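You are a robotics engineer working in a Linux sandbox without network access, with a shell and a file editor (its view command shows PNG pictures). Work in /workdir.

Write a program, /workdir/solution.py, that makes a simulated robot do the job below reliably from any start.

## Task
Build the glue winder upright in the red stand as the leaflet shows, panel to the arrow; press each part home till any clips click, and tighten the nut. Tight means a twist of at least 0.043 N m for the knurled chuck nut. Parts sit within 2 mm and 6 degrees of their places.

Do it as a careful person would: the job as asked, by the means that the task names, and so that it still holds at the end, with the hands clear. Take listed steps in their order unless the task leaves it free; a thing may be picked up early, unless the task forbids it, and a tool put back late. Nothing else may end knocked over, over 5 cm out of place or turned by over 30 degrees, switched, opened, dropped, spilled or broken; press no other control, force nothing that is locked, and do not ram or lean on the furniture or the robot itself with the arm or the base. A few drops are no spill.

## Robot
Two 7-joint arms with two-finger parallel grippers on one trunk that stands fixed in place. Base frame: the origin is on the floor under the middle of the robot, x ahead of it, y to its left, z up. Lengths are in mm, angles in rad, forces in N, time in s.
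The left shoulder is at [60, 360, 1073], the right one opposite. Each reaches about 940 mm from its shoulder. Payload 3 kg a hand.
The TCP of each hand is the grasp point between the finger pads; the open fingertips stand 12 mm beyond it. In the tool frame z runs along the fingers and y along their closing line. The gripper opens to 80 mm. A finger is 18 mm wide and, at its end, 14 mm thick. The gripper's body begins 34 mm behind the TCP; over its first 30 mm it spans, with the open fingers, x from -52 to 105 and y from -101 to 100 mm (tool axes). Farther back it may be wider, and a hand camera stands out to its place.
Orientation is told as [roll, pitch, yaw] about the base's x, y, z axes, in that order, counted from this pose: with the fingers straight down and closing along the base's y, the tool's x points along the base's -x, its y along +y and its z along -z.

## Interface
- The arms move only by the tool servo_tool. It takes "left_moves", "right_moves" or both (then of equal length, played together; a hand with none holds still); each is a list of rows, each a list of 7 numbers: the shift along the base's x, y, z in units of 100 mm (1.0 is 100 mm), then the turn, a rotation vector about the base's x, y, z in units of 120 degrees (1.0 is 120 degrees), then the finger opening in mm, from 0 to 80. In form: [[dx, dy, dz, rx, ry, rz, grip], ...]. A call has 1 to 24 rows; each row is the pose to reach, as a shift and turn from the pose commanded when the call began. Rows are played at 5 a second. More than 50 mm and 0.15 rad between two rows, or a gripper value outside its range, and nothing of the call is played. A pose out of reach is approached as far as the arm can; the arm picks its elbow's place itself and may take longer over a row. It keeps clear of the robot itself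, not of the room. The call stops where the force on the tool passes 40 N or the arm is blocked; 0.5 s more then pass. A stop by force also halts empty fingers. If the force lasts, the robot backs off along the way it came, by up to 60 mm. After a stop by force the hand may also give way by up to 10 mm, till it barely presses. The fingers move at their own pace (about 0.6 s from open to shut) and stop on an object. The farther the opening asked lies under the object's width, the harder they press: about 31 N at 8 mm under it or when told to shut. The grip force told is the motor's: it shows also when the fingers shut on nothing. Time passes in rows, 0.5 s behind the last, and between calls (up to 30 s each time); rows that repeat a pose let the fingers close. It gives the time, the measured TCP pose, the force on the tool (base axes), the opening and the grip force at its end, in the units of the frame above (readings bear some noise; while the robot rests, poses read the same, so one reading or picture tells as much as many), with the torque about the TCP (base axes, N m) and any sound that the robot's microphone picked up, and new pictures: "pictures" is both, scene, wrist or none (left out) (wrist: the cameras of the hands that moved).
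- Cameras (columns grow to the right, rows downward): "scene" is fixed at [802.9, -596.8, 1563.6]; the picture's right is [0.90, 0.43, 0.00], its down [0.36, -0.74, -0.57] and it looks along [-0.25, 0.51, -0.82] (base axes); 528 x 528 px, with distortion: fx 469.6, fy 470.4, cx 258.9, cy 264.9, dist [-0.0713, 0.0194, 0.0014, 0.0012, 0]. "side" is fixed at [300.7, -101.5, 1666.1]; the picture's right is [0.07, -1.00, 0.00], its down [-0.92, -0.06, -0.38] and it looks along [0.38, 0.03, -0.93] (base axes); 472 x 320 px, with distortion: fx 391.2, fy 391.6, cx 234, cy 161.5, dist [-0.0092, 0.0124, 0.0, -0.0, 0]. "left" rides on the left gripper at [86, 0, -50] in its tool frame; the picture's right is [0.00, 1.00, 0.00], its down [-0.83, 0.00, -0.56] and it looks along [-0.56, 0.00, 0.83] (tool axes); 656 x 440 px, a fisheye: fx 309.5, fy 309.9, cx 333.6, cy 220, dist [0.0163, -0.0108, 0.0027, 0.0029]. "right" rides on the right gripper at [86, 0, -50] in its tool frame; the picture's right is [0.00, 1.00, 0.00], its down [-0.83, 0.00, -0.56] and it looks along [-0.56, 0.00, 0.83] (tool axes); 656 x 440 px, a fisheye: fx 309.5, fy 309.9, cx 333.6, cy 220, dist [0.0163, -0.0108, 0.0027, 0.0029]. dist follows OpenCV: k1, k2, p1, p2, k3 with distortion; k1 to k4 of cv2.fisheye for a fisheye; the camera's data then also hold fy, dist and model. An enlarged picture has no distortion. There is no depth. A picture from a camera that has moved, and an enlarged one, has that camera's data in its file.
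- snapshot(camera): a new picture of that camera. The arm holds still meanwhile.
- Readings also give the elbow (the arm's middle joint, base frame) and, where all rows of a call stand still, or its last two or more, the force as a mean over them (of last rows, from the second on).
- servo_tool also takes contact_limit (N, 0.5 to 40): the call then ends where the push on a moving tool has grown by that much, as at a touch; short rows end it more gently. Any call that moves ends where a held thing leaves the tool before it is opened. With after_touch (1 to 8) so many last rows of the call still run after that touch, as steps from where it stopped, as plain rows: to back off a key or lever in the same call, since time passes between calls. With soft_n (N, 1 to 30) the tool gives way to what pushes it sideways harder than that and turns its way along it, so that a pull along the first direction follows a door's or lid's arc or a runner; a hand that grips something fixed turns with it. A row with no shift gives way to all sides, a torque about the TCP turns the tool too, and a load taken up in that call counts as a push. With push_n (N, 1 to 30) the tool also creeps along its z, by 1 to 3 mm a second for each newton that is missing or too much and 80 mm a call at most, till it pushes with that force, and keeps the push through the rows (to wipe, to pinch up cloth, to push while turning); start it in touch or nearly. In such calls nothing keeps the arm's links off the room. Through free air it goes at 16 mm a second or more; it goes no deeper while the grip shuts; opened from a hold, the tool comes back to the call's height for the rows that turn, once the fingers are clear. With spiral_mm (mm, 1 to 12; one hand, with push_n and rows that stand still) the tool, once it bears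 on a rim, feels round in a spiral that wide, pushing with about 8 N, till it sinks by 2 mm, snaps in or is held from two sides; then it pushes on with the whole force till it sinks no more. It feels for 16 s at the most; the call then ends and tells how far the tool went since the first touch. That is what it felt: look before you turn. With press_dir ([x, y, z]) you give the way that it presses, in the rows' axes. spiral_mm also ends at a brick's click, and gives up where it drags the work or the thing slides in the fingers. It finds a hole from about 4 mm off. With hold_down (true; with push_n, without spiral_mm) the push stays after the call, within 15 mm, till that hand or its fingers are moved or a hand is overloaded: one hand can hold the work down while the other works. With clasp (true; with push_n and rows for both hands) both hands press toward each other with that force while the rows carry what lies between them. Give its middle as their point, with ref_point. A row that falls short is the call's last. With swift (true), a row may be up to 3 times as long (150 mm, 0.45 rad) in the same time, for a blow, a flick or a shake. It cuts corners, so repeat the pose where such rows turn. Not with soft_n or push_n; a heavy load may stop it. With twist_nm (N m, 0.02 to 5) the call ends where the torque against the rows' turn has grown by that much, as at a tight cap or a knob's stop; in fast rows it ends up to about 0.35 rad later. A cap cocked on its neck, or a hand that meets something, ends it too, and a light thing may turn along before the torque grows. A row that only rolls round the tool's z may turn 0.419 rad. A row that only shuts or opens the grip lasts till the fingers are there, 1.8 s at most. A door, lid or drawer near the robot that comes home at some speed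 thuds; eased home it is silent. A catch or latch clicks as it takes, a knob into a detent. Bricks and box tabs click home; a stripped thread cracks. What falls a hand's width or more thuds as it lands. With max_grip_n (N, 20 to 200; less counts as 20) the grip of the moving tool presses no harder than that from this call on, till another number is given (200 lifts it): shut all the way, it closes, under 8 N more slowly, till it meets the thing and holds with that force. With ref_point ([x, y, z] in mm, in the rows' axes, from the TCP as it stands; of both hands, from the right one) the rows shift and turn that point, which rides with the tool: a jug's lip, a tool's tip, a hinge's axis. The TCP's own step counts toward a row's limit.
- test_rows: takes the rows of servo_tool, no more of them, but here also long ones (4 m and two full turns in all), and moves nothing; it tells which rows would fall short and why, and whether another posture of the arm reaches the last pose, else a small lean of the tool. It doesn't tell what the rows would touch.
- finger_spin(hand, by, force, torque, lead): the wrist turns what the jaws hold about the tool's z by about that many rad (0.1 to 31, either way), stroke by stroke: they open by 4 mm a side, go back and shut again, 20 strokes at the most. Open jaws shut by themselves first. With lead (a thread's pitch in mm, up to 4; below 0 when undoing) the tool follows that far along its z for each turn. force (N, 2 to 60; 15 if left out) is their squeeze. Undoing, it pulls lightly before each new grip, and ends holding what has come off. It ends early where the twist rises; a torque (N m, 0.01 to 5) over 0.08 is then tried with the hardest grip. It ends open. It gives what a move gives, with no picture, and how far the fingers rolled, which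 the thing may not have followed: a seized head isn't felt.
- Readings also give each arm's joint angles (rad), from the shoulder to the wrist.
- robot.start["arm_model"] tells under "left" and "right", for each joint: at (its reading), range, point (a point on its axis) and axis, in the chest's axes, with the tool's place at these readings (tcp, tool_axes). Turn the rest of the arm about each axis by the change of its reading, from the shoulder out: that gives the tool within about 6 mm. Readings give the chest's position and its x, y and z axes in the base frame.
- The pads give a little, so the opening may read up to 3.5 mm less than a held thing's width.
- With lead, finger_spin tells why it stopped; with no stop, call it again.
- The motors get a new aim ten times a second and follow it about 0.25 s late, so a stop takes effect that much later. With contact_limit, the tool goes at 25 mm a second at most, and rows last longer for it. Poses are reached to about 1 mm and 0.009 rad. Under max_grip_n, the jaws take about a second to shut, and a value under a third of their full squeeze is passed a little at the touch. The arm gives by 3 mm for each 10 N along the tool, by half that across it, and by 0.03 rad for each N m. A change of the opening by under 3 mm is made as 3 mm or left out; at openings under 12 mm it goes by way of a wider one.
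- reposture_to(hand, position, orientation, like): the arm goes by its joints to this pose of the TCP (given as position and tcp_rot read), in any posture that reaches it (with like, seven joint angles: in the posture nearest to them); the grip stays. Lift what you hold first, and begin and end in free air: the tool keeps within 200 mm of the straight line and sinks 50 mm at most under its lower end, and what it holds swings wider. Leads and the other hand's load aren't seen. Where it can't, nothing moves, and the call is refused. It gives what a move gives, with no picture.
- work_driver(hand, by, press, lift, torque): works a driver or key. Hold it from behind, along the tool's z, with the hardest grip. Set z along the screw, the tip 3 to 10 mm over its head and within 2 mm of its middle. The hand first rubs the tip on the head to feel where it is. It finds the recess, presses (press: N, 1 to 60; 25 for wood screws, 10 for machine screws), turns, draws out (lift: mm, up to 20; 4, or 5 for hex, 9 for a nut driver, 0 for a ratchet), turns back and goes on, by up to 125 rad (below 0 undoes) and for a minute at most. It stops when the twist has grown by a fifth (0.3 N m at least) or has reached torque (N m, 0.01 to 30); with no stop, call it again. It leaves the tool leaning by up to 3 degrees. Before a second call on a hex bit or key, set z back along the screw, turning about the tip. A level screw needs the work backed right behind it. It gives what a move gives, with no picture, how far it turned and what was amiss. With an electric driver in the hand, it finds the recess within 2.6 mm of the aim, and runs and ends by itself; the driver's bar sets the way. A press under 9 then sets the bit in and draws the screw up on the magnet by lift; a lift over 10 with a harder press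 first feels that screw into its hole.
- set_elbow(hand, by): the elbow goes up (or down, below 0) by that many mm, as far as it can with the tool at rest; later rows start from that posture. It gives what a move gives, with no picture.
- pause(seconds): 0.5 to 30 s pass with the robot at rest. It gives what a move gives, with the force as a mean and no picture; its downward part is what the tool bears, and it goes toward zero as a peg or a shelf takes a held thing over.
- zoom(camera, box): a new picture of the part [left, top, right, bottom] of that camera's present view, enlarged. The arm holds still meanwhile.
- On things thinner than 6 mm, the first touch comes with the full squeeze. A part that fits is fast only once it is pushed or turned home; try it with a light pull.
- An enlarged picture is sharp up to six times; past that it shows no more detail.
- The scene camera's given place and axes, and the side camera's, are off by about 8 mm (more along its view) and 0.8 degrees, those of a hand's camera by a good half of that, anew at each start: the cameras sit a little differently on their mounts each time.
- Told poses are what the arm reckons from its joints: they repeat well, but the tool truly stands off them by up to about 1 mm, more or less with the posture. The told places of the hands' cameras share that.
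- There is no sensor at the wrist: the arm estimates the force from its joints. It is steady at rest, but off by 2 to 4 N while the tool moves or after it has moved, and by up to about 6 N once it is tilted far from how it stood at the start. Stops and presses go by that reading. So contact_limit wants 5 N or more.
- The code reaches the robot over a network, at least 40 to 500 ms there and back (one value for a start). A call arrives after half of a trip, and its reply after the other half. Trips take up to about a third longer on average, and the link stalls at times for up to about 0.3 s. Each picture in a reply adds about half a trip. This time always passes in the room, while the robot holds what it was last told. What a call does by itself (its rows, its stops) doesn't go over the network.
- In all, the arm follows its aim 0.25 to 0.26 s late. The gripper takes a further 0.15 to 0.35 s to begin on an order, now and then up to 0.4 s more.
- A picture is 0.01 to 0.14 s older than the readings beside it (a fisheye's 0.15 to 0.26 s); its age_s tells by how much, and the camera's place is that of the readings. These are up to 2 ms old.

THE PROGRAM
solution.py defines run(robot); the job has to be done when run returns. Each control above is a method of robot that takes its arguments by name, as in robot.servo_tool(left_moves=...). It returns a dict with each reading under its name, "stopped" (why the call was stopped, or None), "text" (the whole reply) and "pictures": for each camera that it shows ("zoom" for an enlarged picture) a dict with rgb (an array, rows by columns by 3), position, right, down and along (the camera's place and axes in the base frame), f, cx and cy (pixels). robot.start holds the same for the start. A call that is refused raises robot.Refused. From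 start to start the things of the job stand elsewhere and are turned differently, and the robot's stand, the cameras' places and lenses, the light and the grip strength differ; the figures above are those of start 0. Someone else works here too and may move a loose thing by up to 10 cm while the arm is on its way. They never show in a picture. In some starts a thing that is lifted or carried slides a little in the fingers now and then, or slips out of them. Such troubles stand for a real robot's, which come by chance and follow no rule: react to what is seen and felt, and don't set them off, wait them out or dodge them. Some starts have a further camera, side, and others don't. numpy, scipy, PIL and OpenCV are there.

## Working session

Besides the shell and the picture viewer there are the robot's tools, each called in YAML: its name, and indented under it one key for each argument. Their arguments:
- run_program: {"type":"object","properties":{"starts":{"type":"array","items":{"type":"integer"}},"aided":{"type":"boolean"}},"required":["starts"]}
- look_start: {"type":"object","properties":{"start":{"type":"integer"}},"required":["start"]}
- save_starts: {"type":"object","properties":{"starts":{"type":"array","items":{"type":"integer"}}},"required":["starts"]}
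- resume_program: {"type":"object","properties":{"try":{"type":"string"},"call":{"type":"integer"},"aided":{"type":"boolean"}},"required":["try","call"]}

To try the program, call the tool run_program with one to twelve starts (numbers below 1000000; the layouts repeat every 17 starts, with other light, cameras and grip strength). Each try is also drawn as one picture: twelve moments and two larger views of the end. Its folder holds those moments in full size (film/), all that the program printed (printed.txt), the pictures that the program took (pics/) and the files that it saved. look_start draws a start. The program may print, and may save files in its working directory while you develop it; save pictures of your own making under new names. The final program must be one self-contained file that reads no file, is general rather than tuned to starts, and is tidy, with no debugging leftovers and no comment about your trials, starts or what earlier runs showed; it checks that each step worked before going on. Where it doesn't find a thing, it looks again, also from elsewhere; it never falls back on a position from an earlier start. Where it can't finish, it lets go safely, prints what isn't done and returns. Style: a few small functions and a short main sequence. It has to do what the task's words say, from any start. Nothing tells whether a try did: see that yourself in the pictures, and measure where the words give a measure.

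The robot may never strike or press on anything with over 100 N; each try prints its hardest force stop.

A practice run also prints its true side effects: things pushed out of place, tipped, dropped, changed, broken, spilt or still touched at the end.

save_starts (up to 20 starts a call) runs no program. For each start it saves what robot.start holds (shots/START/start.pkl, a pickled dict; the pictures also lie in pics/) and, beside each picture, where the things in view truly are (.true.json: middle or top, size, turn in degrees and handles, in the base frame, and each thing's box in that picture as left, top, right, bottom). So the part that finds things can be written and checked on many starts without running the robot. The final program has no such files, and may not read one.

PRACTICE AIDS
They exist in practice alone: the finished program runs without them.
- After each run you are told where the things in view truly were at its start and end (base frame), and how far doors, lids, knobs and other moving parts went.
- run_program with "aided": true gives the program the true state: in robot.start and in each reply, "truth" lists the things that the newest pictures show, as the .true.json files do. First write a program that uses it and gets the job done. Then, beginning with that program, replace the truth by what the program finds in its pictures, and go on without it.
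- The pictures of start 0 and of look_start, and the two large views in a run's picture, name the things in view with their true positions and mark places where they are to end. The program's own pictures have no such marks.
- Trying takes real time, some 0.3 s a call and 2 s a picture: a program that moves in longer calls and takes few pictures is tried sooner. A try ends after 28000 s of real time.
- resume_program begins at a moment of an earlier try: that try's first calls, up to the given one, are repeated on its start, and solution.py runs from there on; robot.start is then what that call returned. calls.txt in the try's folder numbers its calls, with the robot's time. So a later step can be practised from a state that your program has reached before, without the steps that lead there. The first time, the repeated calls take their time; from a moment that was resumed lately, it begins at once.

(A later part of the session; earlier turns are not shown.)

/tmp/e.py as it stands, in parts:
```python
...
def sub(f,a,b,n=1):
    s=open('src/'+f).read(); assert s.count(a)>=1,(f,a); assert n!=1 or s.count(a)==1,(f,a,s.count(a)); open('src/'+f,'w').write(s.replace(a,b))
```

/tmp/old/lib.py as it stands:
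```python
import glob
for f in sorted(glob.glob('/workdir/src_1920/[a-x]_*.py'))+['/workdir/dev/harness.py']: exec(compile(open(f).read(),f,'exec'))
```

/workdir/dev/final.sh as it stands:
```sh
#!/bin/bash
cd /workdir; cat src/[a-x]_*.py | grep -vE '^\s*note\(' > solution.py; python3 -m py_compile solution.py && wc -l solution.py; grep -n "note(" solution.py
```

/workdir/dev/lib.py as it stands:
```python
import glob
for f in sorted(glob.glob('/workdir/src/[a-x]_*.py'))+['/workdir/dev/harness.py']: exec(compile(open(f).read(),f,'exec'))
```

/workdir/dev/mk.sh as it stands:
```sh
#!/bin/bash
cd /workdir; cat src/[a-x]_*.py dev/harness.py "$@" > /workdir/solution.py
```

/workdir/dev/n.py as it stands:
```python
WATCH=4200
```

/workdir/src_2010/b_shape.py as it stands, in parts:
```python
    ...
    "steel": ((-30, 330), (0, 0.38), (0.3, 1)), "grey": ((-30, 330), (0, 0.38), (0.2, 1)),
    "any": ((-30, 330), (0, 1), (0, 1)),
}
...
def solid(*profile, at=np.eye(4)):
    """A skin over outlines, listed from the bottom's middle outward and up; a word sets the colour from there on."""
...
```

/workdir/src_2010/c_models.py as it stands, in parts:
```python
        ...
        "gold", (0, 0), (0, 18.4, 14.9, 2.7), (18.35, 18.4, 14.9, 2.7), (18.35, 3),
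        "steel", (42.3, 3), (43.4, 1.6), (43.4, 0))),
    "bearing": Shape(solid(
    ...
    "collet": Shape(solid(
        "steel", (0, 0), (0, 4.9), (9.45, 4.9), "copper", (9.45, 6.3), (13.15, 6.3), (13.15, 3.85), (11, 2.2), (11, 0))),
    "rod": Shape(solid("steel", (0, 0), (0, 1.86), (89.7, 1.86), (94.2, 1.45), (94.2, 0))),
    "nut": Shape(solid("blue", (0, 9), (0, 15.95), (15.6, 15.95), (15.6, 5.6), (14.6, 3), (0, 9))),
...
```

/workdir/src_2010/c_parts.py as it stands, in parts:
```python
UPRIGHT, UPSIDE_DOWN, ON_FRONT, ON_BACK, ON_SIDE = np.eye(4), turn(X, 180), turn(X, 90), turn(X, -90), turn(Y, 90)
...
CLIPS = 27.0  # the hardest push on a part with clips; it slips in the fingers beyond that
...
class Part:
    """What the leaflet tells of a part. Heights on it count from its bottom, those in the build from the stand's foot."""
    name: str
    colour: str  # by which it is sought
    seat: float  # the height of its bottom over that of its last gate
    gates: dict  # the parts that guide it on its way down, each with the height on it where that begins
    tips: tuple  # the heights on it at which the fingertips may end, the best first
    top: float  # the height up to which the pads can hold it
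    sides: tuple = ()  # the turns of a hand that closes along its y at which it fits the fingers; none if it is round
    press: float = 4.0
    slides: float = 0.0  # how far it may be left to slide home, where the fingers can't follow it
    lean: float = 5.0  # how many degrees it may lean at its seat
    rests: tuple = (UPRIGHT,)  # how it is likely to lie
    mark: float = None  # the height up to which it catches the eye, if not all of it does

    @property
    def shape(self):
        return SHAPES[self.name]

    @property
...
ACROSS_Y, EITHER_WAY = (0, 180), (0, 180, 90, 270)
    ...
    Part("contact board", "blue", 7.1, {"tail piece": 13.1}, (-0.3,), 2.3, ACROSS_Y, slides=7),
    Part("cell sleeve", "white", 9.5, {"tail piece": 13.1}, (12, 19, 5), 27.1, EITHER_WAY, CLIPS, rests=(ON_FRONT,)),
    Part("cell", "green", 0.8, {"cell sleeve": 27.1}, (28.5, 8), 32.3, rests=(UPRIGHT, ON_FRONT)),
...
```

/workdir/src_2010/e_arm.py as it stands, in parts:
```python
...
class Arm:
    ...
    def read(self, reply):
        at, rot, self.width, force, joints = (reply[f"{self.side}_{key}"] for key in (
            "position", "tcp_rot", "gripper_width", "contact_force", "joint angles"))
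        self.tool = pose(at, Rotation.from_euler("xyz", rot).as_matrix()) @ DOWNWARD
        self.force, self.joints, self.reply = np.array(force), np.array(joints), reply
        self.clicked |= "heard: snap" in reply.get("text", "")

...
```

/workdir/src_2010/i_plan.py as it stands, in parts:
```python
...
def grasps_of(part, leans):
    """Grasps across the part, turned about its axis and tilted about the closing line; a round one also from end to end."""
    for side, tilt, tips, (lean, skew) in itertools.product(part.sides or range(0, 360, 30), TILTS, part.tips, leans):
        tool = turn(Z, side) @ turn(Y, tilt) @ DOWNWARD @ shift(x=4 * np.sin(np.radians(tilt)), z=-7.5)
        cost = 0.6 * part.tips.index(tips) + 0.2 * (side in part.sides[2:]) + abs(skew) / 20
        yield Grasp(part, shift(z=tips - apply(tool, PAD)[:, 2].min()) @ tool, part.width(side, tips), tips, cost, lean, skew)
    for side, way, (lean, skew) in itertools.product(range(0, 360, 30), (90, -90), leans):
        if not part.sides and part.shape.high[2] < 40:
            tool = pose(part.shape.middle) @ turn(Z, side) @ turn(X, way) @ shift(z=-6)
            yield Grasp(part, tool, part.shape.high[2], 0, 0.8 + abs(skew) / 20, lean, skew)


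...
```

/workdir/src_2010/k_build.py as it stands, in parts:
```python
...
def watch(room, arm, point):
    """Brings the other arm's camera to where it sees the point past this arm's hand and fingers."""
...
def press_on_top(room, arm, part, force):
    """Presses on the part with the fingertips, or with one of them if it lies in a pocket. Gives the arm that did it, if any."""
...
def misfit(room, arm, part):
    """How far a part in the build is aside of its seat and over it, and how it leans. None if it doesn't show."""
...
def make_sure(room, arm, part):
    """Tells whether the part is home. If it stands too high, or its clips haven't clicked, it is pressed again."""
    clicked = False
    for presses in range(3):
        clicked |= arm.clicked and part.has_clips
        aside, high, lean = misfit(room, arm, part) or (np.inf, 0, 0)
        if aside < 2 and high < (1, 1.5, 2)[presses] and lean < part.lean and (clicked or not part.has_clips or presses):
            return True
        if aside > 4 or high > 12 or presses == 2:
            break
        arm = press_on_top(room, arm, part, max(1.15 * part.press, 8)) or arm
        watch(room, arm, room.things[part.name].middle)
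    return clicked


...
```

```bash
cd /workdir; f=runs/043_start82/log.txt; a=$(grep -n "checkpoint motor mount" $f | cut -d: -f1); b=$(grep -n "checkpoint motor call" $f | cut -d: -f1); sed -n "${a},${b}p" $f | grep -v "^  File\|^    return\|^Traceback\|^    [a-z~]*[ (]" | cut -c1-190; a=$(grep -n "checkpoint tighten" $f | cut -d: -f1); sed -n "${a},\$p" $f | grep -v "^  File\|^    return\|^Traceback" | cut -c1-170; f=runs/043_start69/log.txt;  grep -B22 -A8 "Trouble: something" $f | grep -v "^  File\|^    return\|^Traceback" | cut -c1-170
```

```text
checkpoint motor mount call 337 t None cpu 123 MB 665
motor right 180/0L0S-30 last []
  shown 0.48
 measure motor True moved [-0.58  0.1  -0.67] 0.4 [ 575.02 -425.1   745.12   -0.     -0.    179.56] low -0.94 vs truth [ 0.02 -0.1   0.54] yaw 180.0 tilt 0.0
motor right 180/0L0S-30 last []
    home_in [-0.42 -0.6   2.13] [-0.7 -0.4 -0.5] None
    home_in [-0.52 -0.4   0.33] [ 0.2 -0.8  0.2] None
  width 15.8 of 12.1 28.0
TROUBLE Traceback (most recent call last):
    ~~~~^^^^^^^^^^^^
<run_path>.Trouble: the fingers didn't get the motor

motor right 90/0L0S30 last []
  shown 0.54
 measure motor True moved [ 0.08 -0.5  -0.26] 0.2 [ 575.1  -425.6   744.86   -0.     -0.    179.36] low -1.20 vs truth [0.1  0.4  0.29] yaw 180.0 tilt 0.0
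motor right 90/0L0S30 last []
    home_in [-0.7  -0.7   1.89] [ 0.5 -1.   1.2] None
    home_in [ 0.2  -0.2   0.69] [-0.3 -0.4  0.8] None
    home_in [ 0.3  -0.1  -0.41] [ 0.3  0.9 -0.6] None
    home_in [ 0.3   0.1  -0.41] [ 0.7 -1.1 -1.6] None
    home_in [-0.3  -0.6   0.29] [ 0.4 -0.9  0.5] None
  width 17.3 of 15.5 28.2
TROUBLE Traceback (most recent call last):
    ~~~~^^^^^^^^^^^^
<run_path>.Trouble: the fingers didn't get the motor

motor right 180/0L0S30 last []
  shown 0.45
 measure motor True moved [-0.8  -0.22  0.24] 0.3 [ 574.3  -425.83  745.1    -0.     -0.    179.68] low -0.96 vs truth [0.3  0.17 0.53] yaw 180.0 tilt 0.0
motor right 180/0L0S30 last []
    home_in [-0.3  -0.27  1.45] [-1.2 -0.6 -0.6] None
    home_in [-0.3  -0.47  0.45] [-1.7 -1.  -0.9] None
    home_in [ 0.1  -0.07  0.45] [-1.  -1.2 -1.6] None
    home_in [ 0.2   0.03 -0.55] [-0.5  0.2  0.2] None
    home_in [0.2  0.13 0.85] [0.  0.2 0.5] None
    home_in [ 0.1  -0.07 -0.65] [ 0.3 -0.7 -0.7] None
  width 15.8 of 12.1 28.2
TROUBLE Traceback (most recent call last):
    ~~~~^^^^^^^^^^^^
<run_path>.Trouble: the fingers didn't get the motor

motor right 270/0L0S-30 last []
  shown 0.49
 measure motor True moved [ 0.01  0.11 -0.1 ] 1.2 [ 574.31 -425.72  745.      0.      0.   -179.12] low -1.06 vs truth [0.31 0.28 0.43] yaw -179.0 tilt 0.0
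motor right 90/45 last []
  shown 0.44
 measure motor True moved [0.29 0.02 0.  ] 0.2 [ 574.6  -425.7   745.01    0.     -0.   -179.36] low -1.06 vs truth [0.6  0.3  0.43] yaw -179.0 tilt 0.0
motor right 90/45 last []
    home_in [-0.34 -0.5   2.16] [-0.3 -2.4  3.5] None
    home_in [-0.14 -0.    0.16] [-0.5 -2.6  3.2] None
  width 14.8 of 15.5 27.7
 sight 398 moved [-0.02 -0.02 -0.03 -0.11  0.02  0.06] build [-0.72  0.56 -0.2 ] in stand [ 0.54  0.2  91.87 -0.32  0.23 -0.91] last [-0.24 -0.28 61.57 -0.19  0.17 -0.8 ] 0.58
 sight 401 moved [ 0.07 -0.07  0.17 -0.06 -0.18  0.06] build [-0.16 -0.17 -0.04] in stand [-0.13 -0.18 78.88 -0.39  0.12 -0.36] last [-0.24 -0.25 61.62 -0.25  0.27 -0.82] 0.56
  peck motor mount [ 0.28  0.06 11.27 -0.07 -0.23 -0.03] h -2.63 [-1.9 -0.9  0.8]
   press from 3.84
   press gone [ 0.4  0.2 -2.3] lag [-0.42 -0.28 -0.04] [-1.3 -0.4  0.6] 14.8 0.2
   press gone [ 0.7 -0.1 -3.5] lag [ 0.16 -0.44  0.92] [-0.7 -0.5  1.5] 14.8 0.2
   press gone [ 0.4  0.  -3.8] lag [ 0.35 -0.41  2.42] [-0.4 -1.   4.9] 14.8 0.2
   press gone [ 0.  0. -4.] lag [ 0.53 -0.24  3.42] [ 0.8 -1.3  8.2] 14.8 0.2
 sight 412 moved [ 0.31  0.03 -0.55  0.35 -0.19 -0.61] build [-0.01 -0.04 -0.2 ] in stand [-0.03 -0.06 66.81  0.36  0.13 -1.4 ] last [-0.29 -0.38 61.63 -0.35  0.21 -0.85] 0.64
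SEATED motor [ 0.23  0.29  0.08  0.72 -0.07 -0.55] 0.64 
TRUTH cont [ 0.6  0.  59.7]/0 moto [ 0.5 -0.  68.7]/0 moto [ 0.5 -0.  78.7]/0
checkpoint motor call 412 t None cpu 139 MB 665
checkpoint tighten call 750 t None cpu 203 MB 665
 sight 754 moved [-0.41 -1.03 -0.18  0.73  5.08  0.07] build [ 0.08 -0.21 -0.19] in stand [ -0.3   -0.59 128.31  -3.46   4.36  89.92] last [ -0.22  -0.11 129.02   0.04  -
  rod stands [ 575.06 -314.46  868.57    0.73    5.08    0.07]
    home_in [0.18 0.75 2.99] [ 0.2 -1.9  0.3] None
    home_in [ 0.38 -0.65  0.29] [-0.3 -1.1  0.3] None
  width 1.4 of 1.9 28.1
 sight 760 moved [-0.78 -1.18  0.16  0.42  5.23  0.01] build [-0.07 -0.32  0.14] in stand [ -0.2   -0.88 128.36  -3.82   4.22  89.73] last [  0.02  -0.13 129.     0.23  -
    home_in [0.   0.09 2.92] [ 0.7 -1.8 -0.1] None
    home_in [0.2  0.39 0.32] [-0.5 -1.8 -0.8] None
    home_in [-0.3   0.19  0.22] [-0.5 -2.1 -1.4] None
 sight 767 moved [-0.08  0.33  0.11  1.52  1.73  0.02] build [-0.11  0.62  0.11] in stand [ -0.64  -0.2  128.4   -0.21   2.34  89.77] last [ -0.03  -0.15 128.99   0.34  -
  rod stands [ 575.27 -313.81  868.91    1.52    1.73   -0.13]
    home_in [0.66 0.3  3.1 ] [ 0.2 -1.5 -0.4] None
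    home_in [-0.14 -0.2  -0.4 ] [ 0.5 -1.6  0.1] None
    home_in [-0.34 -0.3   0.5 ] [ 2.1 -1.2  0.1] None
    home_in [-0.04 -0.    0.1 ] [ 1.4 -1.9  0.9] None
  width 1.4 of 1.9 28.3
 sight 775 moved [ 0.13 -0.39  0.12  1.15  1.59  0.06] build [ 0.   -0.5   0.11] in stand [ -0.91  -0.18 128.43  -0.39   1.95  89.79] last [ -0.45  -0.14 129.03   0.28  -
    home_in [0.71 0.13 2.94] [-0.4 -2.3 -1.1] None
    home_in [ 0.11 -0.27  0.34] [ 1.7 -1.4 -0.2] None
 sight 781 moved [ 0.56  0.3  -0.07  0.43  2.17  0.05] build [ 0.59  0.49 -0.07] in stand [ -0.56  -0.31 128.38  -1.41   1.83  89.83] last [ -0.11  -0.16 129.01   0.37  -
  rod stands [ 575.74 -313.9   868.94    0.43    2.17   -0.06]
    home_in [ 0.39 -0.4   2.67] [ 0.5 -1.1  0.5] None
    home_in [ 0.09 -0.2   0.27] [ 1.2 -2.4  0.3] None
  width 1.4 of 1.9 28.1
 sight 787 moved [-0.53 -0.49  0.02  0.02  2.08  0.01] build [-0.36 -0.39  0.01] in stand [ -0.58  -0.48 128.41  -1.67   1.44  89.79] last [ -0.3   -0.2  129.01   0.37  -
    home_in [ 0.26 -0.36  2.64] [ 0.5 -1.   0. ] None
    home_in [-0.04  0.74  0.54] [ 0.9 -0.6 -1.3] None
    home_in [ 0.36 -0.16 -0.06] [ 0.7 -0.7 -0.7] None
    home_in [-0.14 -0.26 -0.16] [-0.5 -1.2 -0.1] None
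 sight 795 moved [-0.49  0.56  0.09  2.    4.86 -0.01] build [-0.11  0.5   0.07] in stand [ -0.69  -0.69 128.39  -2.28   5.18  89.66] last [ -0.19  -0.27 129.01   0.45  -
  rod stands [ 574.88 -313.67  869.02    2.01    4.86   -0.18]
    home_in [0.07 0.63 3.26] [-0.5 -1.  -0.5] None
    home_in [ 0.27 -0.87  0.36] [ 0.1 -2.  -0.9] None
    home_in [-0.13  0.43 -1.04] [ 0.4 -0.8  0.7] None
    home_in [-0.03  0.13  0.86] [ 0.6 -1.3  0.7] None
    home_in [-0.13 -0.17 -0.54] [-0.2 -2.3  0.7] None
    home_in [-0.23  0.03  0.26] [ 0.4 -1.1  0.5] None
  width 1.4 of 1.9 28.0
 sight 805 moved [-0.42  0.12 -0.05  1.96  4.73  0.11] build [-0.15 -0.25 -0.08] in stand [ -0.93  -0.61 128.36  -2.22   5.04  89.95] last [ -0.52  -0.24 129.05   0.4   -
    home_in [0.09 0.22 3.09] [ 1.  -2.1  0.5] None
    home_in [-0.21 -0.38  0.09] [-0.1 -1.4 -0.8] None
    home_in [0.29 0.22 0.19] [ 0.2 -1.2 -0.5] None
 sight 812 moved [-0.21  0.31  0.11  3.14  2.96 -0.1 ] build [0.02 0.08 0.09] in stand [ -0.75  -0.61 128.29   0.09   4.58  89.85] last [ -0.08  -0.23 129.02   0.54  -0.7
  rod stands [ 574.83 -313.78  868.93    3.14    2.97   -0.02]
    home_in [0.01 0.18 2.74] [ 1.6 -1.3  0.2] None
    home_in [0.11 0.18 0.34] [ 0.9 -2.9 -0.5] None
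  width 1.4 of 1.9 27.8
 sight 818 moved [ 0.29  0.59 -0.23  3.14  3.01  0.16] build [ 0.14 -0.02 -0.24] in stand [ -1.02  -0.23 128.31   0.05   4.62  90.2 ] last [ -0.4   -0.28 129.04   0.58  -
    home_in [0.24 0.19 2.7 ] [ 0.2 -1.5 -1.1] None
    home_in [-0.56 -0.11  0.2 ] [ 1.3 -0.5 -0.5] None
    home_in [0.44 0.19 0.2 ] [-0.2 -1.6 -0.7] None
    home_in [ 0.34 -0.01 -0.1 ] [ 0.2 -3.2 -1.7] None
    home_in [ 0.34 -0.11 -0.1 ] [ 1.  -2.3 -0.9] None
    home_in [-0.06 -0.21 -0.1 ] [ 0.8 -1.1  0. ] None
TROUBLE Traceback (most recent call last):
    raise Trouble("the rod doesn't stay upright")
<run_path>.Trouble: the rod doesn't stay upright

 sight 834 moved [0.04 0.59 0.01 2.99 3.4  0.1 ] build [ 0.07  0.38 -0.  ] in stand [ -0.63  -0.4  128.25  -0.36   4.81  89.96] last [ -0.22  -0.38 129.05  -0.03  -0.15  
  rod stands [ 575.25 -313.53  868.65    2.99    3.4     0.1 ]
    home_in [0.39 0.13 2.65] [-0.5 -1.1 -0.2] None
    home_in [-0.51  0.43 -0.35] [ 1.3 -1.4  0.8] None
  width 1.4 of 1.9 28.3
 sight 840 moved [-0.57  0.78 -0.55  2.97  3.42  0.18] build [-0.09  0.14 -0.58] in stand [ -0.95  -0.87 128.25  -0.4    4.81  90.1 ] last [ -0.33  -0.52 129.1   -0.06  -
    home_in [0.1  0.36 3.05] [ 2.3 -1.9 -1.2] None
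    home_in [0.1  0.36 0.25] [ 1.1 -1.5 -1. ] None
    home_in [-0.1  -0.34 -0.05] [ 0.1 -1.6  1.5] None
    home_in [-0.2  -0.44  0.15] [-0.1 -0.6 -0.5] None
    home_in [-0.1  -0.34  0.15] [1.  0.4 0. ] None
    home_in [ 0.   -0.24 -0.15] [ 0.4 -1.   2. ] None
 sight 850 moved [ 0.36 -0.41  0.73 -1.03  0.81  0.26] build [ 0.23 -0.53  0.73] in stand [ -0.52  -0.24 128.18  -1.49  -0.38  90.33] last [ -0.29  -0.5  129.15  -0.09  -
  rod stands [ 575.56 -314.04  868.73   -1.03    0.81    0.42]
TRUTH coll [ -0.6  -0.8 134.5]/0 rod [ -0.7   0.1 175.5]/1 nut [  0.4  -0.8 136.5]/0
checkpoint stand_rod call 850 t None cpu 232 MB 665
TRUTH coll [ -0.6  -0.8 134.5]/0 rod [ -0.7   0.1 175.5]/1 nut [  0.4  -0.8 136.5]/0
checkpoint withdraw call 856 t 1692.4 cpu 232 MB 665
  shown 0.00
  shown 0.00
 measure chuck body False moved [-0.2   0.02  2.62] 175.9 [ 522.52 -140.83  746.47  -83.22  -40.56   40.56] low -0.11 vs truth [-1.84 75.93  0.47] yaw 11.0 tilt 100.0
chuck body right 270/-90 stopover [525.8  133.79 751.59  29.58 110.4  110.4 ] []
  shown 0.50
 measure chuck body True moved [ 0.12 -0.12 -0.12] 178.1 [ 516.95 -220.83  746.96 -100.25   -1.18    0.98] low -1.17 vs truth [-0.27 -0.63 -0.7 ] yaw 11.0 tilt 100.0
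chuck body right 90/-90 stopover [525.8  133.79 751.58 -87.75  23.51 -23.51] []
    home_in [-0.6  -0.25  3.7 ] [-4.4 -1.9  6.1] None
   # 439 servo_tool stopped in row 4 (right hand): the force on the tool changed by as much as was asked; the commanded pose now lies on the row's line, as far along as t
    home_in [-0.5   0.15  3.5 ] [-1.3 -1.1 -0.4] TOUCH
TROUBLE Traceback (most recent call last):
    move = fetch(room, part)
    move = take(room, part)
    grip(room, move)
    ~~~~^^^^^^^^^^^^
    raise Trouble(f"something is in the way of the {arm.side} hand")
<run_path>.Trouble: something is in the way of the right hand

chuck body left 270/90 stopover [537.68 136.97 751.58 -80.93 -46.72  46.72] []
  shown 0.50
 measure chuck body True moved [ 0.71 -0.27  0.89] 1.3 [ 517.68 -221.13  747.65  -98.98   -1.29    1.1 ] low -0.28 vs truth [ 0.44 -0.9   0.19] yaw 11.0 tilt 100.0
chuck body left 270/90 stopover [537.68 136.97 751.58 -80.93 -46.72  46.72] []
    home_in [-1.   -0.52  1.88] [ 1.6 -0.2 -3.3] None
    home_in [-0.1  -0.12 -0.12] [ 0.5  0.  -0.9] None
  width 11.8 of 12.7 35.4
```

```bash
cd /workdir; cat > /tmp/ed.py <<'E'
exec(open('/tmp/e.py').read())
sub('b_shape','''    "any": ((-30, 330), (0, 1), (0, 1)),''','''    "dull": ((-30, 330), (0, 0.4), (0, 1)), "any": ((-30, 330), (0, 1), (0, 1)),''')
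sub('c_models','"steel", (0, 0), (0, 4.9)','"dull", (0, 0), (0, 4.9)')
sub('c_models','"steel", (42.3, 3)','"dull", (42.3, 3)')
sub('c_models','solid("steel", (0, 0), (0, 1.86)','solid("dull", (0, 0), (0, 1.86)')
sub('c_parts','''    press: float = 4.0
''','''    press: float = 4.0
    shun: float = 0.2  # what it costs to grip it from a side beyond the first two; a very thin wall may cling to a pad
''')
sub('c_parts','''27.1, EITHER_WAY, CLIPS, rests=(ON_FRONT,)),''','''27.1, (90, 270, 0, 180), CLIPS, shun=5, rests=(ON_FRONT,)),''')
sub('i_plan','0.2 * (side in part.sides[2:])','part.shun * (side in part.sides[2:])')
sub('k_build','''    for presses in range(3):
        clicked |= arm.clicked and part.has_clips
        aside, high, lean = misfit(room, arm, part) or (np.inf, 0, 0)
        if aside < 2 and high < (1, 1.5, 2)[presses] and lean < part.lean and (clicked or not part.has_clips or presses):
            return True
        if aside > 4 or high > 12 or presses == 2:
            break
        arm = press_on_top(room, arm, part, max(1.15 * part.press, 8)) or arm
        watch(room, arm, room.things[part.name].middle)
    return clicked''','''    for presses in range(3):
        if presses:
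            arm = press_on_top(room, arm, part, max(1.15 * part.press, 8)) or arm
            watch(room, arm, room.things[part.name].middle)
        clicked |= arm.clicked and part.has_clips
        aside, high, lean = misfit(room, arm, part) or (np.inf, 0, 0)
        if aside > 4 or not -3 < high < 12:
            return False
        if aside < 2 and high < (1, 1.5, 2)[presses] and lean < part.lean and (clicked or not part.has_clips or presses):
            return True
    return clicked''')
sub('x_main','tries=6','tries=8')
E
cat /tmp/e.py; python3 /tmp/ed.py; cat dev/dryall.sh; timeout 400 bash dev/dryall.sh 2>&1 | tail -40 | cut -c1-200
```

```text
import re
def sub(f,a,b,n=1):
    s=open('src/'+f).read(); assert s.count(a)>=1,(f,a); assert n!=1 or s.count(a)==1,(f,a,s.count(a)); open('src/'+f,'w').write(s.replace(a,b))
cd /workdir; S=${1:-dry}; (timeout 560 python3 dev/$S.py 0 36 37 18 20 22 41 42 > /tmp/d1.txt 2>&1 &  timeout 560 python3 dev/$S.py 23 24 25 26 29 31 33 46 48 > /tmp/d2.txt 2>&1; wait); cat /tmp/d1.txt /tmp/d2.txt | cut -c1-520 | sed 's/  */ /g'
0 L0 houg:r270/-90L0S-15>lay cele:l90/60 cell:l270/60 mott:l0/-15L16S0 houg:r270/-60>up chuy:r90/-90>lay chuy:r90/-60 nutt:r0/40 arcr120 | calls 375 sim 832 short 264 refold_for rep 1 cpu 27
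36 L2 cele:l90/60 geax:r180/15 houg:r270/-90L16S0>lay houg:l270/-60 chuy:r90/-50 colt:r60/-30 nutt:r60/40 arcr120 | calls 359 sim 814 short 0 rep 0 cpu 24
37 L3 houg:l270/-50>up cele:l270/-45 chuy:r90/-60 nutt:r210/40 arcr120 | calls 344 sim 769 short 0 rep 2 cpu 23
18 L1 colt:r150/0>up chuy:r270/90>lay cele:l270/-45 houg:r90/90>lay houg:l90/60 chuy:l90/-45 nutt:r150/40 arcr120 | calls 363 sim 803 short 0 rep 0 cpu 20
20 L3 houg:l90/60>up cele:l270/-45 chuy:r90/-60 nutt:r210/45 arcr120 | calls 341 sim 765 short 1 grip rep 1 cpu 18
22 L5 cele:l270/-45 houg:l270/-60 chuy:l90/-60 nutt:l60/15>up nutt:l30/40 arcl120 | calls 344 sim 766 short 0 rep 1 cpu 21
41 L7 cele:r90/60L-8S0>up houg:l90/105>lay houg:l270/-40 chuy:lendL0S15>lay chuy:r90/-50 colt:r330/-15 nutt:r0/40 arcr120 | calls 375 sim 840 short 245 refold_for rep 1 cpu 23
42 L8 cele:l270/-105L16S0>lay nutt:r30/0>up cele:l270/-45 geax:r180/30 beag:r330/-15 houg:r270/-90>lay houg:l90/60 chuy:r90/-50 nutt:r270/40 arcr120 | calls 364 sim 806 short 0 rep 0 cpu 22
23 L6 cele:l270/-90>lay cele:l90/60 houg:l90/60 chuy:r90/-60 rodd:l30/-15 nutt:l90/40 arcl120 | calls 341 sim 764 short 245 refold_for rep 1 cpu 23
24 L7 cell:r180/0>up cele:r90/60L-16S0>up houg:r90/105>lay houg:r90/60>up (10s) chuy:lend>lay chuy:r90/-50 colt:r330/-15 nutt:r180/45 arcr120 | calls 390 sim 876 short 245 refold_for rep 1 cpu 33
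25 L8 cele:r90/135>lay cele:l90/60 geax:r0/30 houg:r270/-90>lay houg:r270/-50 chuy:r90/-50 nutt:r210/45 arcr120 | calls 353 sim 788 short 0 rep 0 cpu 23
26 L9 cele:l90/60 houg:l270/-105>lay houg:l270/-45 chuy:r270/60 nutt:l60/40 arcl120 | calls 346 sim 774 short 251 refold_for rep 1 cpu 20
29 L12 cele:l270/-50 beag:r150/15 houg:r270/-60L-16S0>up (16s) chuy:rendL-16S0>lay chuy:l90/-50 colt:l300/-15 nutt:l300/45 arcl120 | calls 357 sim 796 short 130 refold_for rep 2 cpu 34
31 L14 chuy:r270/90>lay motr:r180/0>up cele:l270/-45 motr:r90/45 geax:r180/30 houg:r270/-90>lay houg:r270/-60 chuy:l90/-50 nutt:r90/45 arcr120 | calls 387 sim 865 short 0 rep 1 cpu 21
33 L16 cele:r90/90>lay cele:r90/60 houg:r90/90>lay houg:r270/-60 chuy:r90/-90>lay chuy:r90/-50 nutt:r330/40 arcr120 | calls 382 sim 853 short 0 rep 0 cpu 21
46 L12 cele:l270/-50 houg:r270/-60L-16S0>up (15s) colt:l0/-15 nutt:l210/45 arcl120 | calls 329 sim 726 short 130 refold_for rep 2 cpu 32
 !! chuck body: missing 
48 L14 motr:r180/0>up cele:l270/-45 cell:r270/15 geax:r0/30 houg:r270/-60 nutt:r300/40 arcr120 | calls 351 sim 792 short 0 rep 0 cpu 18
 !! chuck body: missing 
Traceback (most recent call last):
  File "/tmp/ed.py", line 2, in <module>
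    sub('b_shape','''    "any": ((-30, 330), (0, 1), (0, 1)),''','''    "dull": ((-30, 330), (0, 0.4), (0, 1)), "any": ((-30, 330), (0, 1), (0, 1)),''')
    ~~~^^^^^^^^^^^^^^^^^^^^^^^^^^^^^^^^^^^^^^^^^^^^^^^^^^^^^^^^^^^^^^^^^^^^^^^^^^^^^^^^^^^^^^^^^^^^^^^^^^^^^^^^^^^^^^^^^^^^^^^^^^^^^^^^^^^^^^^^^^^^^^^^^
  File "<string>", line 3, in sub
FileNotFoundError: [Errno 2] No such file or directory: 'src/b_shape'
```

```bash
cd /workdir; sed -i -E "s/^sub\('([a-z_]+)'/sub('\1.py'/" /tmp/ed.py; python3 /tmp/ed.py && (timeout 100 python3 dev/dry.py 41 24 2>&1 | cut -c1-300 | sed 's/  */ /g' & timeout 100 python3 dev/dry.py 42 36 2>&1 | cut -c1-300| sed 's/  */ /g'; wait); bash dev/final.sh; python3 -m pyflakes solution.py 2>&1 | head; awk 'length>135' solution.py | wc -l; awk '{print length}' solution.py | sort -n | tail -5
```

```text
42 L8 cele:l270/-105L16S0>lay nutt:r30/0>up cele:l270/-45 geax:r180/30 beag:r330/-15 houg:r270/-90>lay houg:l90/60 chuy:r90/-50 nutt:r270/40 arcr120 | calls 366 sim 809 short 0 rep 0 cpu 24
36 L2 cele:l90/60 geax:r180/15 houg:r270/-90L16S0>lay houg:l270/-60 chuy:r90/-50 colt:r60/-30 nutt:r60/40 arcr120 | calls 355 sim 797 short 0 rep 0 cpu 20
41 L7 cele:r90/60L-8S0>up houg:l90/105>lay houg:l270/-40 chuy:lendL0S15>lay chuy:r90/-50 colt:r330/-15 nutt:r0/40 arcr120 | calls 376 sim 843 short 245 refold_for rep 1 cpu 25
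24 L7 cell:r180/0>up cele:r90/60L-16S0>up cele:r270/15 houg:r90/105>lay houg:r90/60>up (9s) chuy:lend>lay chuy:r90/-50 colt:r330/-15 nutt:r180/40 arcr120 | calls 386 sim 870 short 245 refold_for rep 1 cpu 29
2082 solution.py
python3.13: No module named pyflakes
3
133
134
137
143
146
```

```bash
cd /workdir; echo "WATCH=2900" > dev/n.py; dev/mk.sh dev/harness2.py dev/n.py dev/w.py; python3 -m py_compile solution.py && echo ok
```

```text
ok
```

run_program:
  starts: [109,88,73,74,76,78]

```text
start 109: the program ran to its end; ended at 1494 s after 724 calls; force stops 1, the hardest at 40 N; side effects: none; picture: runs/044_start109/film.png
truly, at the start (base frame, mm): tail piece middle [578.0, 209.0, 747.0], turned -107.0 degrees; blue contact board middle [531.0, -56.0, 754.0], turned -43.0 degrees; round cell middle [694.0, -116.0, 757.0], turned -150.0 degrees; green control board middle [566.0, 85.0, 754.0], turned -43.0 degrees; drive motor middle [580.0, -100.0, 751.0], turned 146.0 degrees; gearbox middle [485.0, -6.0, 766.0], turned 29.0 degrees; ball bearing middle [677.0, -257.0, 755.0], turned -42.0 degrees; collet middle [845.0, -186.0, 751.0], turned -1.0 degrees; winding rod middle [807.0, -114.0, 792.0], turned -42.0 degrees; cell sleeve middle [643.0, -57.0, 752.0], turned 24.0 degrees; motor mount middle [409.0, 45.0, 747.0], turned 126.0 degrees; tool housing middle [809.0, 29.0, 753.0], turned 118.0 degrees; nose piece middle [729.0, -304.0, 756.0], turned -42.0 degrees; chuck body middle [737.0, 105.0, 746.0], turned -164.0 degrees; knurled chuck nut middle [578.0, -181.0, 748.0], turned -155.0 degrees; leaflet middle [897.0, 153.0, 873.0], turned -44.0 degrees
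truly, at the end (base frame, mm): tail piece middle [700.0, -28.0, 761.0], turned 134.0 degrees; blue contact board middle [700.0, -28.0, 763.0], turned -46.0 degrees; round cell middle [700.0, -28.0, 782.0], turned 109.0 degrees; green control board middle [700.0, -28.0, 800.0], turned -46.0 degrees; drive motor middle [700.0, -28.0, 819.0], turned 136.0 degrees; gearbox middle [700.0, -28.0, 845.0], turned -43.0 degrees; ball bearing middle [700.0, -28.0, 844.0], turned -75.0 degrees; collet middle [700.0, -28.0, 875.0], turned 58.0 degrees; winding rod middle [699.0, -28.0, 916.0], turned -10.0 degrees; cell sleeve middle [700.0, -28.0, 785.0], turned -46.0 degrees; motor mount middle [700.0, -28.0, 809.0], turned 133.0 degrees; tool housing middle [700.0, -28.0, 807.0], turned -46.0 degrees; nose piece middle [700.0, -28.0, 853.0], turned -46.0 degrees; chuck body middle [700.0, -28.0, 868.0], turned 148.0 degrees; knurled chuck nut middle [700.0, -28.0, 877.0], turned -53.0 degrees
The glue winder is built and its nut is tight.

start 88: the program ran to its end; ended at 1328 s after 658 calls; force stops 0; side effects: none; picture: runs/044_start88/film.png
truly, at the start (base frame, mm): tail piece middle [623.0, 192.0, 747.0], turned 74.0 degrees; blue contact board middle [433.0, 9.0, 754.0], turned -45.0 degrees; round cell middle [594.0, -247.0, 757.0], turned 26.0 degrees; green control board middle [474.0, 149.0, 754.0], turned -45.0 degrees; drive motor middle [455.0, 205.0, 751.0], turned 24.0 degrees; gearbox middle [357.0, 136.0, 761.0], turned -142.0 degrees; ball bearing middle [595.0, -154.0, 755.0], turned -45.0 degrees; collet middle [360.0, -42.0, 746.0], turned 24.0 degrees; winding rod middle [733.0, -17.0, 792.0], turned -45.0 degrees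; cell sleeve middle [513.0, 4.0, 750.0], turned -36.0 degrees; motor mount middle [394.0, -71.0, 747.0], turned -41.0 degrees; tool housing middle [508.0, -63.0, 753.0], turned -56.0 degrees; nose piece middle [645.0, -203.0, 756.0], turned -45.0 degrees; chuck body middle [479.0, -157.0, 746.0], turned 120.0 degrees; knurled chuck nut middle [876.0, -23.0, 748.0], turned 10.0 degrees; grey parts board middle [689.0, -109.0, 754.0], turned -45.0 degrees
truly, at the end (base frame, mm): tail piece middle [594.0, 7.0, 761.0], turned 134.0 degrees; blue contact board middle [593.0, 7.0, 763.0], turned -46.0 degrees; round cell middle [594.0, 7.0, 782.0], turned 8.0 degrees; green control board middle [594.0, 7.0, 800.0], turned -46.0 degrees; drive motor middle [594.0, 7.0, 819.0], turned -43.0 degrees; gearbox middle [594.0, 7.0, 845.0], turned -41.0 degrees; ball bearing middle [594.0, 7.0, 844.0], turned -60.0 degrees; collet middle [594.0, 7.0, 875.0], turned 18.0 degrees; winding rod middle [594.0, 7.0, 916.0], turned -9.0 degrees; cell sleeve middle [594.0, 7.0, 785.0], turned 134.0 degrees; motor mount middle [594.0, 7.0, 809.0], turned -46.0 degrees; tool housing middle [594.0, 7.0, 807.0], turned -46.0 degrees; nose piece middle [594.0, 7.0, 853.0], turned -46.0 degrees; chuck body middle [594.0, 7.0, 868.0], turned -119.0 degrees; knurled chuck nut middle [594.0, 7.0, 877.0], turned -124.0 degrees
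The glue winder is built and its nut is tight.

start 73: the program ran to its end; ended at 1952 s after 892 calls; force stops 0; side effects: none; picture: runs/044_start73/film.png
truly, at the start (base frame, mm): tail piece middle [487.0, 325.0, 747.0], turned -68.0 degrees; blue contact board middle [468.0, 115.0, 754.0], turned -45.0 degrees; round cell middle [703.0, 197.0, 757.0], turned -123.0 degrees; green control board middle [509.0, 255.0, 754.0], turned -45.0 degrees; drive motor middle [533.0, 164.0, 756.0], turned -162.0 degrees; gearbox middle [717.0, 154.0, 761.0], turned -4.0 degrees; ball bearing middle [631.0, -48.0, 755.0], turned -45.0 degrees; winding rod middle [768.0, 89.0, 792.0], turned -45.0 degrees; cell sleeve middle [521.0, -50.0, 750.0], turned 147.0 degrees; motor mount middle [536.0, 77.0, 747.0], turned -146.0 degrees; tool housing middle [626.0, 39.0, 757.0], turned 47.0 degrees; nose piece middle [680.0, -97.0, 756.0], turned -45.0 degrees; chuck body middle [383.0, 232.0, 746.0], turned -24.0 degrees; knurled chuck nut middle [786.0, 196.0, 748.0], turned -41.0 degrees; grey parts board middle [725.0, -3.0, 754.0], turned -45.0 degrees; grey parts board middle [513.0, 209.0, 746.0], turned -45.0 degrees
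truly, at the end (base frame, mm): tail piece middle [630.0, 113.0, 761.0], turned -45.0 degrees; blue contact board middle [629.0, 113.0, 763.0], turned -46.0 degrees; round cell middle [629.0, 113.0, 782.0], turned -60.0 degrees; green control board middle [630.0, 113.0, 800.0], turned -46.0 degrees; drive motor middle [630.0, 113.0, 819.0], turned 134.0 degrees; gearbox middle [630.0, 113.0, 845.0], turned -46.0 degrees; ball bearing middle [630.0, 114.0, 844.0], turned -3.0 degrees; collet middle [749.0, -148.0, 746.0], turned -143.0 degrees; winding rod middle [768.0, 89.0, 792.0], turned -45.0 degrees; cell sleeve middle [630.0, 113.0, 785.0], turned 135.0 degrees; motor mount middle [630.0, 113.0, 809.0], turned 134.0 degrees; tool housing middle [630.0, 113.0, 807.0], turned -45.0 degrees; nose piece middle [630.0, 113.0, 853.0], turned -45.0 degrees; chuck body middle [383.0, 232.0, 746.0], turned -24.0 degrees; knurled chuck nut middle [786.0, 196.0, 748.0], turned -41.0 degrees
Stopped: the chuck body is nowhere to be seen. Not done: build the chuck body in, build the collet in, build the rod in, build the nut in, tighten the nut, set the rod upright.

start 74: the program ran to its end; ended at 2173 s after 1124 calls; force stops 0; side effects: none; picture: runs/044_start74/film.png
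truly, at the start (base frame, mm): tail piece middle [722.0, 161.0, 747.0], turned -152.0 degrees; blue contact board middle [503.0, 79.0, 754.0], turned -45.0 degrees; round cell middle [446.0, 236.0, 757.0], turned -7.0 degrees; green control board middle [544.0, 219.0, 754.0], turned -45.0 degrees; drive motor middle [624.0, 217.0, 756.0], turned -62.0 degrees; gearbox middle [597.0, -92.0, 761.0], turned 177.0 degrees; ball bearing middle [705.0, -76.0, 755.0], turned -47.0 degrees; collet middle [761.0, -71.0, 751.0], turned -3.0 degrees; winding rod middle [848.0, 55.0, 792.0], turned -47.0 degrees; cell sleeve middle [602.0, 18.0, 750.0], turned 44.0 degrees; motor mount middle [359.0, 138.0, 747.0], turned 100.0 degrees; tool housing middle [664.0, -172.0, 753.0], turned -132.0 degrees; nose piece middle [752.0, -128.0, 756.0], turned -47.0 degrees; chuck body middle [539.0, -36.0, 746.0], turned -138.0 degrees; knurled chuck nut middle [660.0, -18.0, 748.0], turned 172.0 degrees; grey parts board middle [548.0, 173.0, 746.0], turned -45.0 degrees
truly, at the end (base frame, mm): tail piece middle [665.0, 78.0, 761.0], turned 135.0 degrees; blue contact board middle [631.0, 126.0, 741.0], turned -17.0 degrees; round cell middle [446.0, 236.0, 757.0], turned -7.0 degrees; green control board middle [544.0, 219.0, 754.0], turned -45.0 degrees; drive motor middle [624.0, 217.0, 756.0], turned -62.0 degrees; gearbox middle [597.0, -92.0, 761.0], turned 177.0 degrees; ball bearing middle [705.0, -76.0, 755.0], turned -47.0 degrees; collet middle [761.0, -71.0, 751.0], turned -3.0 degrees; winding rod middle [848.0, 55.0, 792.0], turned -47.0 degrees; cell sleeve middle [602.0, 18.0, 750.0], turned 44.0 degrees; motor mount middle [359.0, 138.0, 747.0], turned 100.0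 degrees; tool housing middle [664.0, -172.0, 753.0], turned -132.0 degrees; nose piece middle [752.0, -128.0, 756.0], turned -47.0 degrees; chuck body middle [539.0, -36.0, 746.0], turned -138.0 degrees; knurled chuck nut middle [660.0, -18.0, 748.0], turned 172.0 degrees
Stopped: the contact board is nowhere to be seen. Not done: build the contact board in, build the cell sleeve in, build the cell in, build the control board in, build the motor mount in, build the motor in, build the gearbox in, build the bearing in, build the housing in, build the nose piece in, build the chuck body in, build the collet in, build the rod in, build the nut in, tighten the nut, set the rod upright.

start 76: the program ran to its end; ended at 1571 s after 744 calls; force stops 1, the hardest at 40 N; side effects: none; picture: runs/044_start76/film.png
truly, at the start (base frame, mm): tail piece middle [385.0, 26.0, 752.0], turned -16.0 degrees; blue contact board middle [433.0, -62.0, 754.0], turned -45.0 degrees; round cell middle [668.0, 23.0, 757.0], turned 84.0 degrees; green control board middle [474.0, 78.0, 754.0], turned -45.0 degrees; drive motor middle [524.0, 86.0, 756.0], turned 90.0 degrees; gearbox middle [630.0, -106.0, 761.0], turned -37.0 degrees; ball bearing middle [619.0, -230.0, 755.0], turned -42.0 degrees; collet middle [505.0, -241.0, 746.0], turned 70.0 degrees; winding rod middle [749.0, -87.0, 792.0], turned -42.0 degrees; cell sleeve middle [558.0, 152.0, 752.0], turned 66.0 degrees; motor mount middle [354.0, 84.0, 747.0], turned -13.0 degrees; tool housing middle [598.0, 4.0, 757.0], turned 69.0 degrees; nose piece middle [671.0, -277.0, 756.0], turned -42.0 degrees; chuck body middle [343.0, -80.0, 746.0], turned -140.0 degrees; knurled chuck nut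 middle [505.0, -145.0, 748.0], turned 85.0 degrees; grey parts board middle [711.0, -181.0, 754.0], turned -42.0 degrees
truly, at the end (base frame, mm): tail piece middle [594.0, -63.0, 761.0], turned -46.0 degrees; blue contact board middle [594.0, -63.0, 763.0], turned -45.0 degrees; round cell middle [594.0, -63.0, 782.0], turned 40.0 degrees; green control board middle [594.0, -63.0, 800.0], turned -46.0 degrees; drive motor middle [594.0, -63.0, 819.0], turned 136.0 degrees; gearbox middle [594.0, -63.0, 845.0], turned -44.0 degrees; ball bearing middle [593.0, -64.0, 844.0], turned -10.0 degrees; collet middle [594.0, -64.0, 875.0], turned 59.0 degrees; winding rod middle [593.0, -64.0, 916.0], turned -41.0 degrees; cell sleeve middle [594.0, -63.0, 785.0], turned 134.0 degrees; motor mount middle [594.0, -63.0, 809.0], turned -47.0 degrees; tool housing middle [594.0, -63.0, 807.0], turned -46.0 degrees; nose piece middle [594.0, -63.0, 853.0], turned -46.0 degrees; chuck body middle [594.0, -63.0, 868.0], turned -121.0 degrees; knurled chuck nut middle [594.0, -63.0, 877.0], turned -109.0 degrees; door middle [439.0, 935.0, 999.0], turned to 0.0 degrees (shut 0.0, open 100.0)
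truly, parts that move: door turns from 0 (shut) to 100 (open) degrees: 0 at the start, 0 to 0 on the way, 0 at the end
The glue winder is built and its nut is tight.

start 78: the program ran to its end; ended at 1343 s after 685 calls; force stops 0; side effects: none; picture: runs/044_start78/film.png
truly, at the start (base frame, mm): tail piece middle [509.0, -210.0, 747.0], turned 49.0 degrees; blue contact board middle [472.0, -131.0, 754.0], turned -44.0 degrees; round cell middle [574.0, -226.0, 757.0], turned 92.0 degrees; green control board middle [510.0, 10.0, 754.0], turned -44.0 degrees; drive motor middle [688.0, 29.0, 751.0], turned -14.0 degrees; gearbox middle [420.0, 19.0, 761.0], turned 6.0 degrees; ball bearing middle [658.0, -269.0, 755.0], turned -43.0 degrees; winding rod middle [790.0, -127.0, 792.0], turned -43.0 degrees; cell sleeve middle [514.0, 150.0, 750.0], turned 176.0 degrees; motor mount middle [601.0, -35.0, 752.0], turned -33.0 degrees; tool housing middle [761.0, -79.0, 757.0], turned -95.0 degrees; nose piece middle [710.0, -317.0, 756.0], turned -43.0 degrees; chuck body middle [611.0, -250.0, 746.0], turned 89.0 degrees; knurled chuck nut middle [627.0, -333.0, 748.0], turned 73.0 degrees; grey parts board middle [515.0, -36.0, 746.0], turned -44.0 degrees; leaflet middle [830.0, 87.0, 873.0], turned -44.0 degrees
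truly, at the end (base frame, mm): tail piece middle [629.0, -99.0, 761.0], turned -46.0 degrees; blue contact board middle [629.0, -99.0, 763.0], turned -46.0 degrees; round cell middle [629.0, -99.0, 782.0], turned 61.0 degrees; green control board middle [629.0, -99.0, 800.0], turned -46.0 degrees; drive motor middle [629.0, -99.0, 819.0], turned -43.0 degrees; gearbox middle [629.0, -99.0, 845.0], turned -41.0 degrees; ball bearing middle [629.0, -99.0, 844.0], turned 59.0 degrees; winding rod middle [629.0, -98.0, 916.0], turned -51.0 degrees; cell sleeve middle [629.0, -99.0, 785.0], turned -46.0 degrees; motor mount middle [629.0, -99.0, 809.0], turned 134.0 degrees; tool housing middle [629.0, -99.0, 807.0], turned -46.0 degrees; nose piece middle [629.0, -99.0, 853.0], turned -46.0 degrees; chuck body middle [629.0, -99.0, 868.0], turned -173.0 degrees; knurled chuck nut middle [629.0, -99.0, 877.0], turned -101.0 degrees; door lever middle [679.0, 695.0, 1021.0], turned to -0.0 degrees (shut 0.0, open 40.0); door middle [475.0, 899.0, 999.0], turned to 0.0 degrees (shut 0.0, open 100.0)
truly, parts that move: door lever turns from 0 (shut) to 40 (open) degrees: -0 at the start, -0 to -0 on the way, -0 at the end; door turns from 0 (shut) to 100 (open) degrees: 0 at the start, 0 to 0 on the way, 0 at the end
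The glue winder is built and its nut is tight.
```

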